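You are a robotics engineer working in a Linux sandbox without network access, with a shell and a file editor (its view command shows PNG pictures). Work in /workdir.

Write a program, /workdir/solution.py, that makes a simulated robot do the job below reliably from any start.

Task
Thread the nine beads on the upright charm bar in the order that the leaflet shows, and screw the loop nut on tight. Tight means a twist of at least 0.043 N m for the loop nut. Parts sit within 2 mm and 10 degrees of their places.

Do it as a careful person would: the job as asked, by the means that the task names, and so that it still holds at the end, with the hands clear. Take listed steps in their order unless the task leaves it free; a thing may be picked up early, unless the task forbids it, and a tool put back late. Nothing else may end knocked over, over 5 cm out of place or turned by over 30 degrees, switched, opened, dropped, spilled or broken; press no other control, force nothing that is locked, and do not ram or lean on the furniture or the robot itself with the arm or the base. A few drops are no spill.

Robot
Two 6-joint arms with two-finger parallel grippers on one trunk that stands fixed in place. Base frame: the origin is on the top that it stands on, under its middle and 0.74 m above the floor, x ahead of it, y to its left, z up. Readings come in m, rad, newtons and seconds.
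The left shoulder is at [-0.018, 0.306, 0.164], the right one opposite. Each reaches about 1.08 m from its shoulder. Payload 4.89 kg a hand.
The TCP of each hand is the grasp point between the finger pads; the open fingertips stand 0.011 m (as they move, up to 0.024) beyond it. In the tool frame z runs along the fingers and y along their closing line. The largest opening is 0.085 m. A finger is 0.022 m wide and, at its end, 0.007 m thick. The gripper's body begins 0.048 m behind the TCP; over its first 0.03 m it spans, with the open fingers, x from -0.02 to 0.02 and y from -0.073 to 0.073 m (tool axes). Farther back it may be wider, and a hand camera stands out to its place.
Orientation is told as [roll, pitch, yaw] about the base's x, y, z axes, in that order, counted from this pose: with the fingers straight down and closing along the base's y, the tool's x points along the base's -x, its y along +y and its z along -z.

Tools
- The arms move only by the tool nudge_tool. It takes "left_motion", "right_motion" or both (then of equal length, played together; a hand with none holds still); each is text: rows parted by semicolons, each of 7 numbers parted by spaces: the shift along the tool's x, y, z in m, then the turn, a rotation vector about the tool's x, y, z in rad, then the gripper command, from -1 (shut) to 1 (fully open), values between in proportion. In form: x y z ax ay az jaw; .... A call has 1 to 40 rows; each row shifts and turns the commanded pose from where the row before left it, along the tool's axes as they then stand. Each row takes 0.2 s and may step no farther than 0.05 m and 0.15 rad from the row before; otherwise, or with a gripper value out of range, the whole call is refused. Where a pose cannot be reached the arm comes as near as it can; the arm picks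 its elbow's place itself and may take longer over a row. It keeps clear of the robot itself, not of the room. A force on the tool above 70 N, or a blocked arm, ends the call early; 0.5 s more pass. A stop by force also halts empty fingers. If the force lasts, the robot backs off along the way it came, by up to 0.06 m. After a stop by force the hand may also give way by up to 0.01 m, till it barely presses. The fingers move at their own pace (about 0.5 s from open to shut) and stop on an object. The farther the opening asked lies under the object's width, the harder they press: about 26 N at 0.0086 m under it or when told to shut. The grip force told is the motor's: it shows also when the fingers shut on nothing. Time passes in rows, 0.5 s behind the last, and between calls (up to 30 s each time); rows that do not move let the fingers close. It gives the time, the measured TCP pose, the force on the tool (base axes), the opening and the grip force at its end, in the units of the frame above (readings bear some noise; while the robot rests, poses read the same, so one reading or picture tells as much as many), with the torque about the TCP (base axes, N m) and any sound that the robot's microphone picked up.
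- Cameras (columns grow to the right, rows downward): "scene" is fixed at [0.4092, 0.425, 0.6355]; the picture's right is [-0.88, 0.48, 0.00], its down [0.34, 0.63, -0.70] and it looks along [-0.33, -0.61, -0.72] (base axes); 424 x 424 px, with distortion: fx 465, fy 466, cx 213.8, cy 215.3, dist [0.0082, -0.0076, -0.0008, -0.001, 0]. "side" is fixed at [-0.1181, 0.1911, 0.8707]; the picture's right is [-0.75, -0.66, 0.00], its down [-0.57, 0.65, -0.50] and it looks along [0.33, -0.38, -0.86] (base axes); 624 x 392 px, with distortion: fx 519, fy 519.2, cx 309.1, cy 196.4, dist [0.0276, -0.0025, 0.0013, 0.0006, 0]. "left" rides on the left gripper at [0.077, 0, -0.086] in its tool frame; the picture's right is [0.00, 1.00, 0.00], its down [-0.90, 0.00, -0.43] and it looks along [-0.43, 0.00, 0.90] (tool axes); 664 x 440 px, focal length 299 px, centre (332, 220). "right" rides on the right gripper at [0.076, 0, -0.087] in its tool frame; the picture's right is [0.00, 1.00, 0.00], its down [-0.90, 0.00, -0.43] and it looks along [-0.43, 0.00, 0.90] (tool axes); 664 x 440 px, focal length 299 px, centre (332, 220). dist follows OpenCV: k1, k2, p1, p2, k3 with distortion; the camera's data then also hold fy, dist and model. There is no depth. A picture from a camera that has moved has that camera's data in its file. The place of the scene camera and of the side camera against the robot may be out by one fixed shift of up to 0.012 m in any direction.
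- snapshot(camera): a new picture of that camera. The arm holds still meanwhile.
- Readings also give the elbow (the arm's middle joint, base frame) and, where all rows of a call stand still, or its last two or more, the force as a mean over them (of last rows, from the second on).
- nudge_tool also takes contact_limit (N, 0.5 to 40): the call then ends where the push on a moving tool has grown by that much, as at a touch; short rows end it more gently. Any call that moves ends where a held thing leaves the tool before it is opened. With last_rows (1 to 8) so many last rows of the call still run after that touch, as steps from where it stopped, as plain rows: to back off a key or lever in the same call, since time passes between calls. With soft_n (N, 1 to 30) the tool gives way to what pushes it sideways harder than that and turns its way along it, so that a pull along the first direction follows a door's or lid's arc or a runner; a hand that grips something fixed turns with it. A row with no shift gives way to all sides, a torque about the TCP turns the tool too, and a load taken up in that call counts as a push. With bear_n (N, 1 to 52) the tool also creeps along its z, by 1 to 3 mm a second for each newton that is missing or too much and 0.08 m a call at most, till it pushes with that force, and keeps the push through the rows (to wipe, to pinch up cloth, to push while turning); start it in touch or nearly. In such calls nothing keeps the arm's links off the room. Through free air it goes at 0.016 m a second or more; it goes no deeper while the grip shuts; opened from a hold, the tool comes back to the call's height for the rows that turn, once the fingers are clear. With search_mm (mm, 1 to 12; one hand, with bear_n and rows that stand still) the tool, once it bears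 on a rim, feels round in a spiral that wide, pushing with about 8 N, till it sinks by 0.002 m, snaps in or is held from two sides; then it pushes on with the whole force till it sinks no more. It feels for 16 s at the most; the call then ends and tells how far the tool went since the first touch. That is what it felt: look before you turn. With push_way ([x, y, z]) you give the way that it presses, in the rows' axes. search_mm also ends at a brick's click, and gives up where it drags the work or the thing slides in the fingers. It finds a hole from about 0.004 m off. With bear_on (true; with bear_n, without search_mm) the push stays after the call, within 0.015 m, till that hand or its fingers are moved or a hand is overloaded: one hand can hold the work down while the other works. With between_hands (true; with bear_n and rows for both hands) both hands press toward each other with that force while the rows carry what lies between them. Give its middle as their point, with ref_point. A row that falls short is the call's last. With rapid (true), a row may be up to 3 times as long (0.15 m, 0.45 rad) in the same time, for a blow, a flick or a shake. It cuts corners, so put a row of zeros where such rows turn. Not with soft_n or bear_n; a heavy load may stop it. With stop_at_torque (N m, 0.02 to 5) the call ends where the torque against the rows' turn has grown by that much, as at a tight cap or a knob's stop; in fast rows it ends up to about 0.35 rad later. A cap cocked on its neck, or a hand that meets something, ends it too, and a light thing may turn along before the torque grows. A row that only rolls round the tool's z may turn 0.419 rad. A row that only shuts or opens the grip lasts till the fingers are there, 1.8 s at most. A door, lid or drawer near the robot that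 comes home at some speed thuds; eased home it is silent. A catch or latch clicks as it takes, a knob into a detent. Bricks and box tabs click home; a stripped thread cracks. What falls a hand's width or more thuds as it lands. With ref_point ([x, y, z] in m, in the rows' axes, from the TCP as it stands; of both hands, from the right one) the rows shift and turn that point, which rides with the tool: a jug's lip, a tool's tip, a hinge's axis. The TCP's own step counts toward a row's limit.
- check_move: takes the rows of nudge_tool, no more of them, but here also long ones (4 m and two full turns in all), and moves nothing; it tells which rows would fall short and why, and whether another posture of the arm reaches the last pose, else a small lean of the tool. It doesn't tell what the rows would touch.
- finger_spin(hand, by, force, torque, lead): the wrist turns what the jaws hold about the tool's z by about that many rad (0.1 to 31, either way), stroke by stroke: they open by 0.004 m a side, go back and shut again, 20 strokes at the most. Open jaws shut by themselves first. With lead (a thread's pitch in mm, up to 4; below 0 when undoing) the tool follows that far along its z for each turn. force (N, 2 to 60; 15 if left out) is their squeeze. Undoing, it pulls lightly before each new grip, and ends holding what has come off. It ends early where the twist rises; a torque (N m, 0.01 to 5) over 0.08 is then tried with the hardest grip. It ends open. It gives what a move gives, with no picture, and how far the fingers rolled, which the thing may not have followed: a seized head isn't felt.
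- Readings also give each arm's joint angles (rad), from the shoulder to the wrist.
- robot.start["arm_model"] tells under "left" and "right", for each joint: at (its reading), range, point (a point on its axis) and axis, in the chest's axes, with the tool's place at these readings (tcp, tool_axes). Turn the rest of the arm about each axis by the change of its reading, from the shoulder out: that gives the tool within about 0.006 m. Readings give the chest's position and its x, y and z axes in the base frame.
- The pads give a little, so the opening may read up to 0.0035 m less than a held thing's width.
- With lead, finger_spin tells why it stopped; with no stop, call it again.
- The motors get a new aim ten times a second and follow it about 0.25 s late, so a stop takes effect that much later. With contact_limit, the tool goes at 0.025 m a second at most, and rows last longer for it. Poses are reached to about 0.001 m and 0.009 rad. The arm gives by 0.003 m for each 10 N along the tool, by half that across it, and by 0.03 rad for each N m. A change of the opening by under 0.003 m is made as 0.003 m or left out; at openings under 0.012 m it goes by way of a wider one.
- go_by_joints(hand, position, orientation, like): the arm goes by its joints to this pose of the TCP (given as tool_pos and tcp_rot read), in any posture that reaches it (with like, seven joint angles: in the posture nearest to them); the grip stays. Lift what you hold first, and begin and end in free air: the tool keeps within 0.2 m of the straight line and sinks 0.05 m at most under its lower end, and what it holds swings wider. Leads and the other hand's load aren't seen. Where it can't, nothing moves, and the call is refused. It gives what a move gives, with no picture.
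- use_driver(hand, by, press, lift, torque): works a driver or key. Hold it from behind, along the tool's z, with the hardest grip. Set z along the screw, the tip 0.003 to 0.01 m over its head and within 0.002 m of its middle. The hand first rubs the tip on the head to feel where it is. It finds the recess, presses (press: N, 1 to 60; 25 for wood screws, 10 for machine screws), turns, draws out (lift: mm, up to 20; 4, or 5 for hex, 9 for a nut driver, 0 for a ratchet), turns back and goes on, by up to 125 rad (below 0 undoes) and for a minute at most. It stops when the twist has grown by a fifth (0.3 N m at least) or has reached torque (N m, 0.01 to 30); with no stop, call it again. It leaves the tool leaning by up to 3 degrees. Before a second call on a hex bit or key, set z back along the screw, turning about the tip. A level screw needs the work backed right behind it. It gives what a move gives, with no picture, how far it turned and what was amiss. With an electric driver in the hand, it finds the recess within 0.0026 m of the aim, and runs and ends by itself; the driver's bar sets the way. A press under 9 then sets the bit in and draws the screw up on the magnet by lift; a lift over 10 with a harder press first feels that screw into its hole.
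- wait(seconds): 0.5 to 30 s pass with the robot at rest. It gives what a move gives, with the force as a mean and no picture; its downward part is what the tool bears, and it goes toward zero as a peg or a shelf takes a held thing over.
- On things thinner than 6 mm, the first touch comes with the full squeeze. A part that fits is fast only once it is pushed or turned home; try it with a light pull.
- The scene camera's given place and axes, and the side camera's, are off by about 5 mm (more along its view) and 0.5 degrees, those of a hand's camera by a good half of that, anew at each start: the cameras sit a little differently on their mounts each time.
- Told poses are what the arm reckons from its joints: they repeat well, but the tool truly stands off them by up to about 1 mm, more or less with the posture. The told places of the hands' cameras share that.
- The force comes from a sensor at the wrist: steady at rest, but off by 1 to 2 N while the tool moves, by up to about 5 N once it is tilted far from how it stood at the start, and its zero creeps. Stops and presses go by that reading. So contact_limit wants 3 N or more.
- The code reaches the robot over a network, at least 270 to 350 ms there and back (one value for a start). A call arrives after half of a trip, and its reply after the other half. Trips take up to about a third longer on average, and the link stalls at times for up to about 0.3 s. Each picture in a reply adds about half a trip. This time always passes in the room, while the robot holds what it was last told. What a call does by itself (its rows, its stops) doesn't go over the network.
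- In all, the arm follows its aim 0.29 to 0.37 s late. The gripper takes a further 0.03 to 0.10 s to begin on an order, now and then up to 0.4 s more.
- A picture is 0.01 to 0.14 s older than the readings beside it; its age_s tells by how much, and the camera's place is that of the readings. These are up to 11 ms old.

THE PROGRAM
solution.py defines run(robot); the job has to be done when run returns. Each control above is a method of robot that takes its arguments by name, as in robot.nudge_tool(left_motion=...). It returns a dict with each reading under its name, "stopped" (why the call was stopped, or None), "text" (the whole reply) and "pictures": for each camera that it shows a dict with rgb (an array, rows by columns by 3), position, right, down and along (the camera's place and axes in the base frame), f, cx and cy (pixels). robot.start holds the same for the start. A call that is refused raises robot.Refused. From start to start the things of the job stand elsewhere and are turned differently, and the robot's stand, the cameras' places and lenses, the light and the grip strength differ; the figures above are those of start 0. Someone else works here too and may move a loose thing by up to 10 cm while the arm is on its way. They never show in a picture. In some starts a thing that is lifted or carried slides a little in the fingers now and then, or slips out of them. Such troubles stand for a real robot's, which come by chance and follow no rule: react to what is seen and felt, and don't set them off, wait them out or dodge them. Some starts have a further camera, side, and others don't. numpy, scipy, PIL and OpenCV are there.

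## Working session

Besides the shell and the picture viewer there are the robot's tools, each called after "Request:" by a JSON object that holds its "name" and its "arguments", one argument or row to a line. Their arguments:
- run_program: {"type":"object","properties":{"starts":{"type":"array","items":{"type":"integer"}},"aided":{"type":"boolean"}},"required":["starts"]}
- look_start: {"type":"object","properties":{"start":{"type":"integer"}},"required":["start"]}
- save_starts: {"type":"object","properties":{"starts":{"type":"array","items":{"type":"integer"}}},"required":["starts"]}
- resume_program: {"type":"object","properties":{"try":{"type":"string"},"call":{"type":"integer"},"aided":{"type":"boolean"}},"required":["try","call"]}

Start 0 reads:
clock: 0.0
left_tool_pos: [0.4738, -0.027, 0.2952]
left_tcp_rot: [0.001, 0.0, 0.0]
left_wrist_force: [0.0, 0.0, 0.0]
left_wrist_torque: [0.0, 0.0, 0.0]
left_width: 0.0852
left_grasp_force: 0.1
left_joint angles: [0.602, 0.248, 0.0, 1.421, 1.669, 1.571, 0.602]
left_elbow: [0.1421, 0.355, 0.5761]
right_tool_pos: [0.3257, -0.7776, 0.3674]
right_tcp_rot: [0.0, 0.0, 0.0]
right_wrist_force: [0.0, 0.0, 0.0]
right_wrist_torque: [0.0, 0.0, 0.0]
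right_width: 0.0852
right_grasp_force: 0.1
right_joint angles: [-1.237, -0.155, 0.0, 1.662, 1.504, 1.571, -1.237]
right_elbow: [0.0451, -0.3553, 0.5841]
chest position: [0.0001, -0.0001, 0.164]
chest axes: [[1.0, 0.0, 0.0], [0.0, 1.0, 0.0], [0.0, 0.0, 1.0]]
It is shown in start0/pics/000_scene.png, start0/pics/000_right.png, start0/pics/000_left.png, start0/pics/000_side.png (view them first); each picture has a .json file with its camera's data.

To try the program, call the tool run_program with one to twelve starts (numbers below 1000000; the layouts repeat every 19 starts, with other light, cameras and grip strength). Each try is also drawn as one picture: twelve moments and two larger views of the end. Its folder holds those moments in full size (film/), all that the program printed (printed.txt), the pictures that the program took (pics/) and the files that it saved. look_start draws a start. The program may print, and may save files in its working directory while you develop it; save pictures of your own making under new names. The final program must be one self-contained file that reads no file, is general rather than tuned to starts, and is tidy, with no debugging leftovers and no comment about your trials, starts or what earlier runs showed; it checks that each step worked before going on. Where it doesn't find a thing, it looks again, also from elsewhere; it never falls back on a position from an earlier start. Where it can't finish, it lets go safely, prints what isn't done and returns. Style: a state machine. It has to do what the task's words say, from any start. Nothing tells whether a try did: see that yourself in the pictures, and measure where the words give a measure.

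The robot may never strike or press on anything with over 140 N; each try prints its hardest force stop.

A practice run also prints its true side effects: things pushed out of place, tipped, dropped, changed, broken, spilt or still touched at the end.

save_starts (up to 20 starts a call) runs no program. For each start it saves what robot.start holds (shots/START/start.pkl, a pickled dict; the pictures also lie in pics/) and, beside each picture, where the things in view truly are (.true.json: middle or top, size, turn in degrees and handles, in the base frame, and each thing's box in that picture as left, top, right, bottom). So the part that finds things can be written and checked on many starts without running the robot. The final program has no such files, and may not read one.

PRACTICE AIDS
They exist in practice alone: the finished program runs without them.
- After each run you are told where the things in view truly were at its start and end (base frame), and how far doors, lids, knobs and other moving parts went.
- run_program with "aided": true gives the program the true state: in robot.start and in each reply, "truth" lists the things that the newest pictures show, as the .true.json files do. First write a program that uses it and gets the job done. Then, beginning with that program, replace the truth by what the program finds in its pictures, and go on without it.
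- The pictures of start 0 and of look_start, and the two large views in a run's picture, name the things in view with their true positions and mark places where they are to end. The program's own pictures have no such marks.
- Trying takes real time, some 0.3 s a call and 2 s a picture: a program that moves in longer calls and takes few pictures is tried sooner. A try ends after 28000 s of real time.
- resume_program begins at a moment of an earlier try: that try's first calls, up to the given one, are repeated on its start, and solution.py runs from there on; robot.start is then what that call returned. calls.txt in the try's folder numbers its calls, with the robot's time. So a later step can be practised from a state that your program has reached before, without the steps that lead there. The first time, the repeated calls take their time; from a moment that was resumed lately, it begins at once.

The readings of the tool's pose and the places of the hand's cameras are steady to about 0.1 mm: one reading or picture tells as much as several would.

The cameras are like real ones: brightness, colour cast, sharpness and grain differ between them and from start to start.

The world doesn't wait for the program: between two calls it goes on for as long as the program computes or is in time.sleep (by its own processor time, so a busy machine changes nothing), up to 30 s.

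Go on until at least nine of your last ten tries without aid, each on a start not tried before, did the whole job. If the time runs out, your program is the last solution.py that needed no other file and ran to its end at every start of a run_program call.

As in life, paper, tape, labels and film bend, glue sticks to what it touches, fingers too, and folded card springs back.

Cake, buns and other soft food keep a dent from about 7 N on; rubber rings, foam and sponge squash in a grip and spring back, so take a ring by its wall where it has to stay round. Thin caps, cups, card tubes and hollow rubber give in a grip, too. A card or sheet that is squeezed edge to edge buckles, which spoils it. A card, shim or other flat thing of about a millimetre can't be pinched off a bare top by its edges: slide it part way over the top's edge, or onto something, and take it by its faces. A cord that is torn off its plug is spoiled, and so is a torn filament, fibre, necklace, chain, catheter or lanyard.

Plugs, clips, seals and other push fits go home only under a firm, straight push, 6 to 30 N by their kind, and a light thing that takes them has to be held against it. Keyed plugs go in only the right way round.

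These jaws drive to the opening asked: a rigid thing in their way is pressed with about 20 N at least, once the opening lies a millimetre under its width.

```bash
cd /workdir; ls -laR . | head -50; for f in start0/pics/*.json; do echo $f; cat $f; echo; done; nproc; python3 -c "import cv2, scipy, numpy, sys; print(cv2.__version__, scipy.__version__, numpy.__version__, sys.version)"
```

```text
.:
total 16
drwxr-xr-x  4 agent agent 4096 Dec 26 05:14 .
drwxr-xr-x 22 root  root  4096 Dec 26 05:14 ..
drwxr-xr-x  2 agent agent 4096 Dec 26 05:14 pics
drwxr-xr-x  3 agent agent 4096 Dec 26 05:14 start0

./pics:
total 8
drwxr-xr-x 2 agent agent 4096 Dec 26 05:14 .
drwxr-xr-x 4 agent agent 4096 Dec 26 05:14 ..

./start0:
total 12
drwxr-xr-x 3 agent agent 4096 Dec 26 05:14 .
drwxr-xr-x 4 agent agent 4096 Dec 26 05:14 ..
drwxr-xr-x 2 agent agent 4096 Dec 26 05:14 pics

./start0/pics:
total 1336
drwxr-xr-x 2 agent agent   4096 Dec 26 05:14 .
drwxr-xr-x 3 agent agent   4096 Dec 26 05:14 ..
-rw-r--r-- 1 agent agent    194 Jan  1  1970 000_left.json
-rw-r--r-- 1 agent agent 406929 Jan  1  1970 000_left.png
-rw-r--r-- 1 agent agent    190 Jan  1  1970 000_right.json
-rw-r--r-- 1 agent agent 344411 Jan  1  1970 000_right.png
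-rw-r--r-- 1 agent agent    275 Jan  1  1970 000_scene.json
-rw-r--r-- 1 agent agent 242934 Jan  1  1970 000_scene.png
-rw-r--r-- 1 agent agent    276 Jan  1  1970 000_side.json
-rw-r--r-- 1 agent agent 337306 Jan  1  1970 000_side.png
start0/pics/000_left.json
{"position": [0.3978, -0.0268, 0.3816], "right": [-0.0009, 1.0, 0.0016], "down": [0.903, 0.0001, 0.4295], "along": [0.4295, 0.0018, -0.903], "f": 298.9, "cx": 332.0, "cy": 220.0, "age_s": 0.046}
start0/pics/000_right.json
{"position": [0.2491, -0.778, 0.4553], "right": [-0.001, 1.0, 0.0015], "down": [0.9028, 0.0004, 0.43], "along": [0.43, 0.0017, -0.9028], "f": 298.9, "cx": 332.0, "cy": 220.0, "age_s": 0.017}
start0/pics/000_scene.json
{"position": [0.4092, 0.425, 0.6355], "right": [-0.8797, 0.4755, 0.0], "down": [0.3416, 0.6319, -0.6957], "along": [-0.3308, -0.612, -0.7183], "f": 465.0, "cx": 213.8, "cy": 215.3, "fy": 466.0, "dist": [0.0082, -0.0076, -0.0008, -0.001, 0], "model": "radial", "age_s": 0.117}
start0/pics/000_side.json
{"position": [-0.1181, 0.1911, 0.8707], "right": [-0.7524, -0.6587, 0.0], "down": [-0.569, 0.6499, -0.5038], "along": [0.3319, -0.3791, -0.8638], "f": 519.0, "cx": 309.1, "cy": 196.4, "fy": 519.2, "dist": [0.0276, -0.0025, 0.0013, 0.0006, 0], "model": "radial", "age_s": 0.09}
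2
4.12.0 1.16.1 2.3.5 3.13.15 (main, Aug  5 2026, 12:25:43) [GCC 15.3.0]
```

View /workdir/start0/pics/000_scene.png

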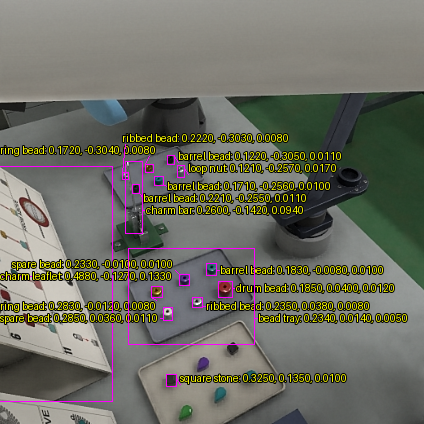

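View /workdir/start0/pics/000_left.png

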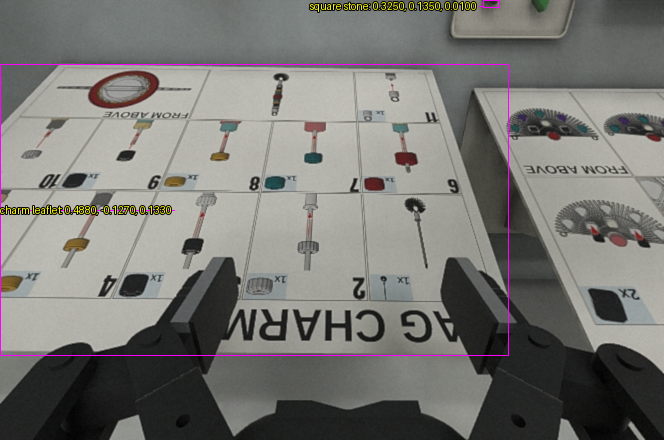

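View /workdir/start0/pics/000_right.png

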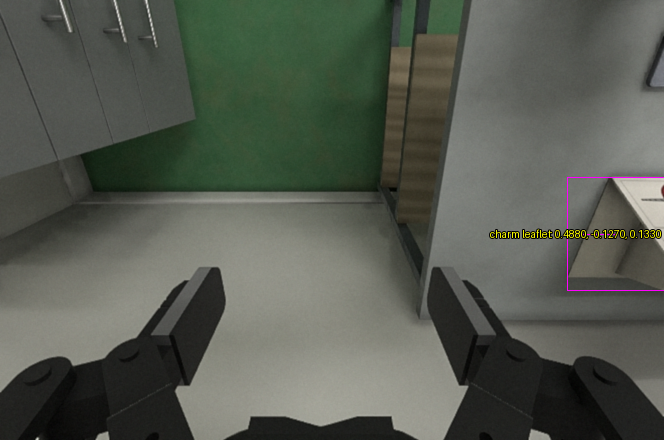

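View /workdir/start0/pics/000_side.png

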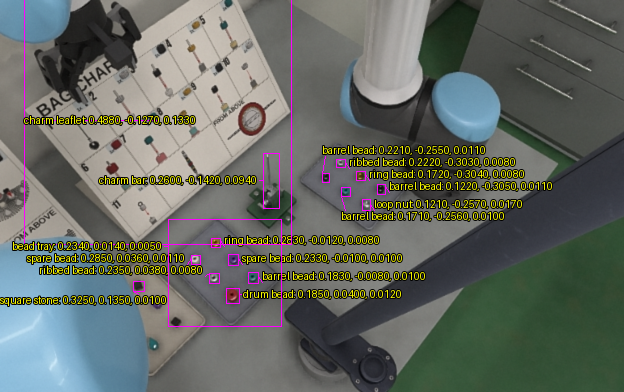

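Request:
{"name": "save_starts", "arguments": {
  "starts": [0,1,2,3,4,5,6,7,8,9,10,11,12,13,14,15,16,17,18]
}}

```text
shots/0: start.pkl, pics/000_scene.true.json, pics/000_right.true.json, pics/000_left.true.json, pics/000_side.true.json
shots/1: start.pkl, pics/000_scene.true.json, pics/000_right.true.json, pics/000_left.true.json, pics/000_side.true.json
shots/2: start.pkl, pics/000_scene.true.json, pics/000_right.true.json, pics/000_left.true.json, pics/000_side.true.json
shots/3: start.pkl, pics/000_scene.true.json, pics/000_right.true.json, pics/000_left.true.json, pics/000_side.true.json
shots/4: start.pkl, pics/000_scene.true.json, pics/000_right.true.json, pics/000_left.true.json, pics/000_side.true.json
shots/5: start.pkl, pics/000_scene.true.json, pics/000_right.true.json, pics/000_left.true.json, pics/000_side.true.json
shots/6: start.pkl, pics/000_scene.true.json, pics/000_right.true.json, pics/000_left.true.json, pics/000_side.true.json
start 7: the simulator could not run this start; take another
shots/8: start.pkl, pics/000_scene.true.json, pics/000_right.true.json, pics/000_left.true.json, pics/000_side.true.json
shots/9: start.pkl, pics/000_scene.true.json, pics/000_right.true.json, pics/000_left.true.json, pics/000_side.true.json
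shots/10: start.pkl, pics/000_scene.true.json, pics/000_right.true.json, pics/000_left.true.json, pics/000_side.true.json
shots/11: start.pkl, pics/000_scene.true.json, pics/000_right.true.json, pics/000_left.true.json, pics/000_side.true.json
shots/12: start.pkl, pics/000_scene.true.json, pics/000_right.true.json, pics/000_left.true.json, pics/000_side.true.json
shots/13: start.pkl, pics/000_scene.true.json, pics/000_right.true.json, pics/000_left.true.json, pics/000_side.true.json
shots/14: start.pkl, pics/000_scene.true.json, pics/000_right.true.json, pics/000_left.true.json, pics/000_side.true.json
shots/15: start.pkl, pics/000_scene.true.json, pics/000_right.true.json, pics/000_left.true.json, pics/000_side.true.json
shots/16: start.pkl, pics/000_scene.true.json, pics/000_right.true.json, pics/000_left.true.json, pics/000_side.true.json
shots/17: start.pkl, pics/000_scene.true.json, pics/000_right.true.json, pics/000_left.true.json, pics/000_side.true.json
shots/18: start.pkl, pics/000_scene.true.json, pics/000_right.true.json, pics/000_left.true.json, pics/000_side.true.json
```

```bash
cd /workdir; ls -R shots/0; cat shots/0/pics/000_scene.true.json; echo; python3 -c "
import pickle,pprint
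d=pickle.load(open('shots/0/start.pkl','rb'))
for k,v in d.items():
    if k=='pictures':
        for c,p in v.items(): print(c,{a:(b if a!='rgb' else b.shape) for a,b in p.items()})
    else: print(k); pprint.pprint(v,width=200)
"
```

```text
shots/0:
pics
start.pkl

shots/0/pics:
000_left.json
000_left.png
000_left.true.json
000_right.json
000_right.png
000_right.true.json
000_scene.json
000_scene.png
000_scene.true.json
000_side.json
000_side.png
000_side.true.json
{"time_s": 0.0, "things": [{"name": "ribbed bead", "centre": [0.235, 0.038, 0.008], "size": [0.016, 0.016, 0.008], "yaw": -92.0, "tilt": 0, "foot_top_z": [0.004, 0.012], "box": [192, 297, 202, 307]}, {"name": "barrel bead", "centre": [0.122, -0.305, 0.011], "size": [0.015, 0.015, 0.013], "yaw": -89.0, "tilt": 0, "foot_top_z": [0.004, 0.017], "box": [167, 155, 174, 164]}, {"name": "ring bead", "centre": [0.283, -0.012, 0.008], "size": [0.017, 0.017, 0.008], "yaw": -92.0, "tilt": 0, "foot_top_z": [0.004, 0.012], "box": [151, 286, 162, 297]}, {"name": "barrel bead", "centre": [0.171, -0.256, 0.01], "size": [0.017, 0.017, 0.012], "yaw": -89.0, "tilt": 0, "foot_top_z": [0.004, 0.016], "box": [154, 176, 163, 185]}, {"name": "drum bead", "centre": [0.185, 0.04, 0.012], "size": [0.022, 0.022, 0.016], "yaw": -92.0, "tilt": 0, "foot_top_z": [0.004, 0.02], "box": [218, 281, 232, 297]}, {"name": "barrel bead", "centre": [0.183, -0.008, 0.01], "size": [0.017, 0.017, 0.012], "yaw": -92.0, "tilt": 0, "foot_top_z": [0.004, 0.016], "box": [206, 263, 216, 275]}, {"name": "ring bead", "centre": [0.172, -0.304, 0.008], "size": [0.017, 0.017, 0.008], "yaw": -89.0, "tilt": 0, "foot_top_z": [0.004, 0.012], "box": [145, 164, 153, 172]}, {"name": "barrel bead", "centre": [0.221, -0.255, 0.011], "size": [0.015, 0.015, 0.013], "yaw":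 -89.0, "tilt": 0, "foot_top_z": [0.004, 0.017], "box": [132, 184, 139, 193]}, {"name": "ribbed bead", "centre": [0.222, -0.303, 0.008], "size": [0.016, 0.016, 0.008], "yaw": -89.0, "tilt": 0, "foot_top_z": [0.004, 0.012], "box": [122, 172, 128, 179]}, {"name": "loop nut", "centre": [0.121, -0.257, 0.017], "size": [0.014, 0.014, 0.026], "yaw": -64.0, "tilt": 0, "foot_top_z": [0.004, 0.03], "box": [177, 165, 184, 177]}, {"name": "charm leaflet", "centre": [0.488, -0.127, 0.133], "size": [0.42, 0.193, 0.265], "yaw": -91.0, "tilt": 0, "foot_top_z": [0.0, 0.265], "box": [-1, 166, 112, 401]}, {"name": "charm bar", "centre": [0.26, -0.142, 0.094], "size": [0.045, 0.012, 0.163], "yaw": -90.0, "tilt": 1, "foot_top_z": [0.012, 0.176], "box": [125, 161, 142, 233]}, {"name": "spare bead", "centre": [0.285, 0.036, 0.011], "size": [0.015, 0.015, 0.013], "yaw": -92.0, "tilt": 0, "foot_top_z": [0.004, 0.017], "box": [163, 307, 172, 320]}, {"name": "square stone", "centre": [0.325, 0.135, 0.01], "size": [0.014, 0.014, 0.012], "yaw": -117.0, "tilt": 0, "foot_top_z": [0.004, 0.016], "box": [166, 374, 176, 386]}, {"name": "spare bead", "centre": [0.233, -0.01, 0.01], "size": [0.017, 0.017, 0.012], "yaw": -92.0, "tilt": 0, "foot_top_z": [0.004, 0.016], "box": [179, 274, 189, 285]}, {"name": "bead tray", "centre": [0.234, 0.014, 0.005], "size": [0.125, 0.175, 0.009], "yaw": -92.0, "tilt": 0, "foot_top_z": [0.0, 0.009], "box": [128, 248, 254, 344]}]}
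stopped
None
text
('clock: 0.0\n'
 'left_tool_pos: [0.4738, -0.027, 0.2952]\n'
 'left_tcp_rot: [0.001, 0.0, 0.0]\n'
 'left_wrist_force: [0.0, 0.0, 0.0]\n'
 'left_wrist_torque: [0.0, 0.0, 0.0]\n'
 'left_width: 0.0852\n'
 'left_grasp_force: 0.1\n'
 'left_joint angles: [0.602, 0.248, 0.0, 1.421, 1.669, 1.571, 0.602]\n'
 'left_elbow: [0.1421, 0.355, 0.5761]\n'
 'right_tool_pos: [0.3257, -0.7776, 0.3674]\n'
 'right_tcp_rot: [0.0, 0.0, 0.0]\n'
 'right_wrist_force: [0.0, 0.0, 0.0]\n'
 'right_wrist_torque: [0.0, 0.0, 0.0]\n'
 'right_width: 0.0852\n'
 'right_grasp_force: 0.1\n'
 'right_joint angles: [-1.237, -0.155, 0.0, 1.662, 1.504, 1.571, -1.237]\n'
 'right_elbow: [0.0451, -0.3553, 0.5841]\n'
 'chest position: [0.0001, -0.0001, 0.164]\n'
 'chest axes: [[1.0, 0.0, 0.0], [0.0, 1.0, 0.0], [0.0, 0.0, 1.0]]')
clock
0.0
left_tool_pos
[0.4738, -0.027, 0.2952]
left_tcp_rot
[0.001, 0.0, 0.0]
left_wrist_force
[0.0, 0.0, 0.0]
left_wrist_torque
[0.0, 0.0, 0.0]
left_width
0.0852
left_grasp_force
0.1
left_joint angles
[0.602, 0.248, 0.0, 1.421, 1.669, 1.571, 0.602]
left_elbow
[0.1421, 0.355, 0.5761]
right_tool_pos
[0.3257, -0.7776, 0.3674]
right_tcp_rot
[0.0, 0.0, 0.0]
right_wrist_force
[0.0, 0.0, 0.0]
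right_wrist_torque
[0.0, 0.0, 0.0]
right_width
0.0852
right_grasp_force
0.1
right_joint angles
[-1.237, -0.155, 0.0, 1.662, 1.504, 1.571, -1.237]
right_elbow
[0.0451, -0.3553, 0.5841]
chest position
[0.0001, -0.0001, 0.164]
chest axes
[[1.0, 0.0, 0.0], [0.0, 1.0, 0.0], [0.0, 0.0, 1.0]]
scene {'position': array([0.4092, 0.425 , 0.6355]), 'right': array([-0.8797,  0.4755,  0.    ]), 'down': array([ 0.3416,  0.6319, -0.6957]), 'along': array([-0.3308, -0.612 , -0.7183]), 'f': 465.0, 'cx': 213.8, 'cy': 215.3, 'fy': 466.0, 'dist': array([ 0.0082, -0.0076, -0.0008, -0.001 ,  0.    ]), 'model': 'radial', 'age_s': 0.117, 'rgb': (424, 424, 3)}
right {'position': array([ 0.2491, -0.778 ,  0.4553]), 'right': array([-0.001 ,  1.    ,  0.0015]), 'down': array([9.028e-01, 4.000e-04, 4.300e-01]), 'along': array([ 0.43  ,  0.0017, -0.9028]), 'f': 298.9, 'cx': 332.0, 'cy': 220.0, 'age_s': 0.017, 'rgb': (440, 664, 3)}
left {'position': array([ 0.3978, -0.0268,  0.3816]), 'right': array([-9.0e-04,  1.0e+00,  1.6e-03]), 'down': array([9.030e-01, 1.000e-04, 4.295e-01]), 'along': array([ 0.4295,  0.0018, -0.903 ]), 'f': 298.9, 'cx': 332.0, 'cy': 220.0, 'age_s': 0.046, 'rgb': (440, 664, 3)}
side {'position': array([-0.1181,  0.1911,  0.8707]), 'right': array([-0.7524, -0.6587,  0.    ]), 'down': array([-0.569 ,  0.6499, -0.5038]), 'along': array([ 0.3319, -0.3791, -0.8638]), 'f': 519.0, 'cx': 309.1, 'cy': 196.4, 'fy': 519.2, 'dist': array([ 0.0276, -0.0025,  0.0013,  0.0006,  0.    ]), 'model': 'radial', 'age_s': 0.09, 'rgb': (392, 624, 3)}
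arm_model
{'left': {'at': [0.60196, 0.24836, 0.0, 1.42122, 1.66871, 1.57115, 0.60179],
          'axis': [[0.0, 0.0, -1.0], [0.5663, 0.8242, 0.0], [0.0, 0.0, 0.0], [0.5663, 0.8242, 0.0], [-0.5663, -0.8242, 0.0], [0.8242, -0.5663, -0.001], [0.0006, -0.0009, 1.0]],
          'point': [[0.06, 0.42, 0.0], [-0.0182, 0.3063, 0.0], [-0.0182, 0.3063, 0.0], [0.1422, 0.3551, 0.412], [0.4637, 0.1341, 0.3733], [0.3917, 0.0295, 0.3733], [0.4741, -0.0271, 0.2732]],
          'range': [[-2.96706, 2.96706], [-1.65806, 1.95477], [0.0, 0.0], [0.03491, 2.86234], [-1.15192, 4.76475], [-2.96706, 2.96706], [-3.05433, 3.05433]],
          'slides': [False, False, False, False, False, False, False],
          'tcp': [0.474, -0.027, 0.1312],
          'tool_axes': [[-1.0, 0.0003, 0.0006], [0.0003, 1.0, 0.0009], [-0.0006, 0.0009, -1.0]]},
 'right': {'at': [-1.23709, -0.15603, 0.0, 1.66103, 1.5043, 1.57062, -1.23726],
           'axis': [[0.0, 0.0, 1.0], [0.9448, 0.3275, 0.0], [0.0, 0.0, 0.0], [0.9448, 0.3275, 0.0], [-0.9448, -0.3275, 0.0], [-0.3275, 0.9448, 0.0007], [-0.0001, 0.0008, -1.0]],
           'point': [[0.06, -0.42, 0.0], [0.1904, -0.3748, 0.0], [0.1904, -0.3748, 0.0], [0.045, -0.3553, 0.4199], [0.1731, -0.7249, 0.4457], [0.2931, -0.6833, 0.4457], [0.3258, -0.7777, 0.3456]],
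           'range': [[-2.96706, 2.96706], [-1.65806, 1.95477], [0.0, 0.0], [0.03491, 2.86234], [-1.15192, 4.76475], [-2.96706, 2.96706], [-3.05433, 3.05433]],
           'slides': [False, False, False, False, False, False, False],
           'tcp': [0.3258, -0.7776, 0.2035],
           'tool_axes': [[-1.0, -0.0001, 0.0001], [-0.0001, 1.0, 0.0008], [-0.0001, 0.0008, -1.0]]}}
```

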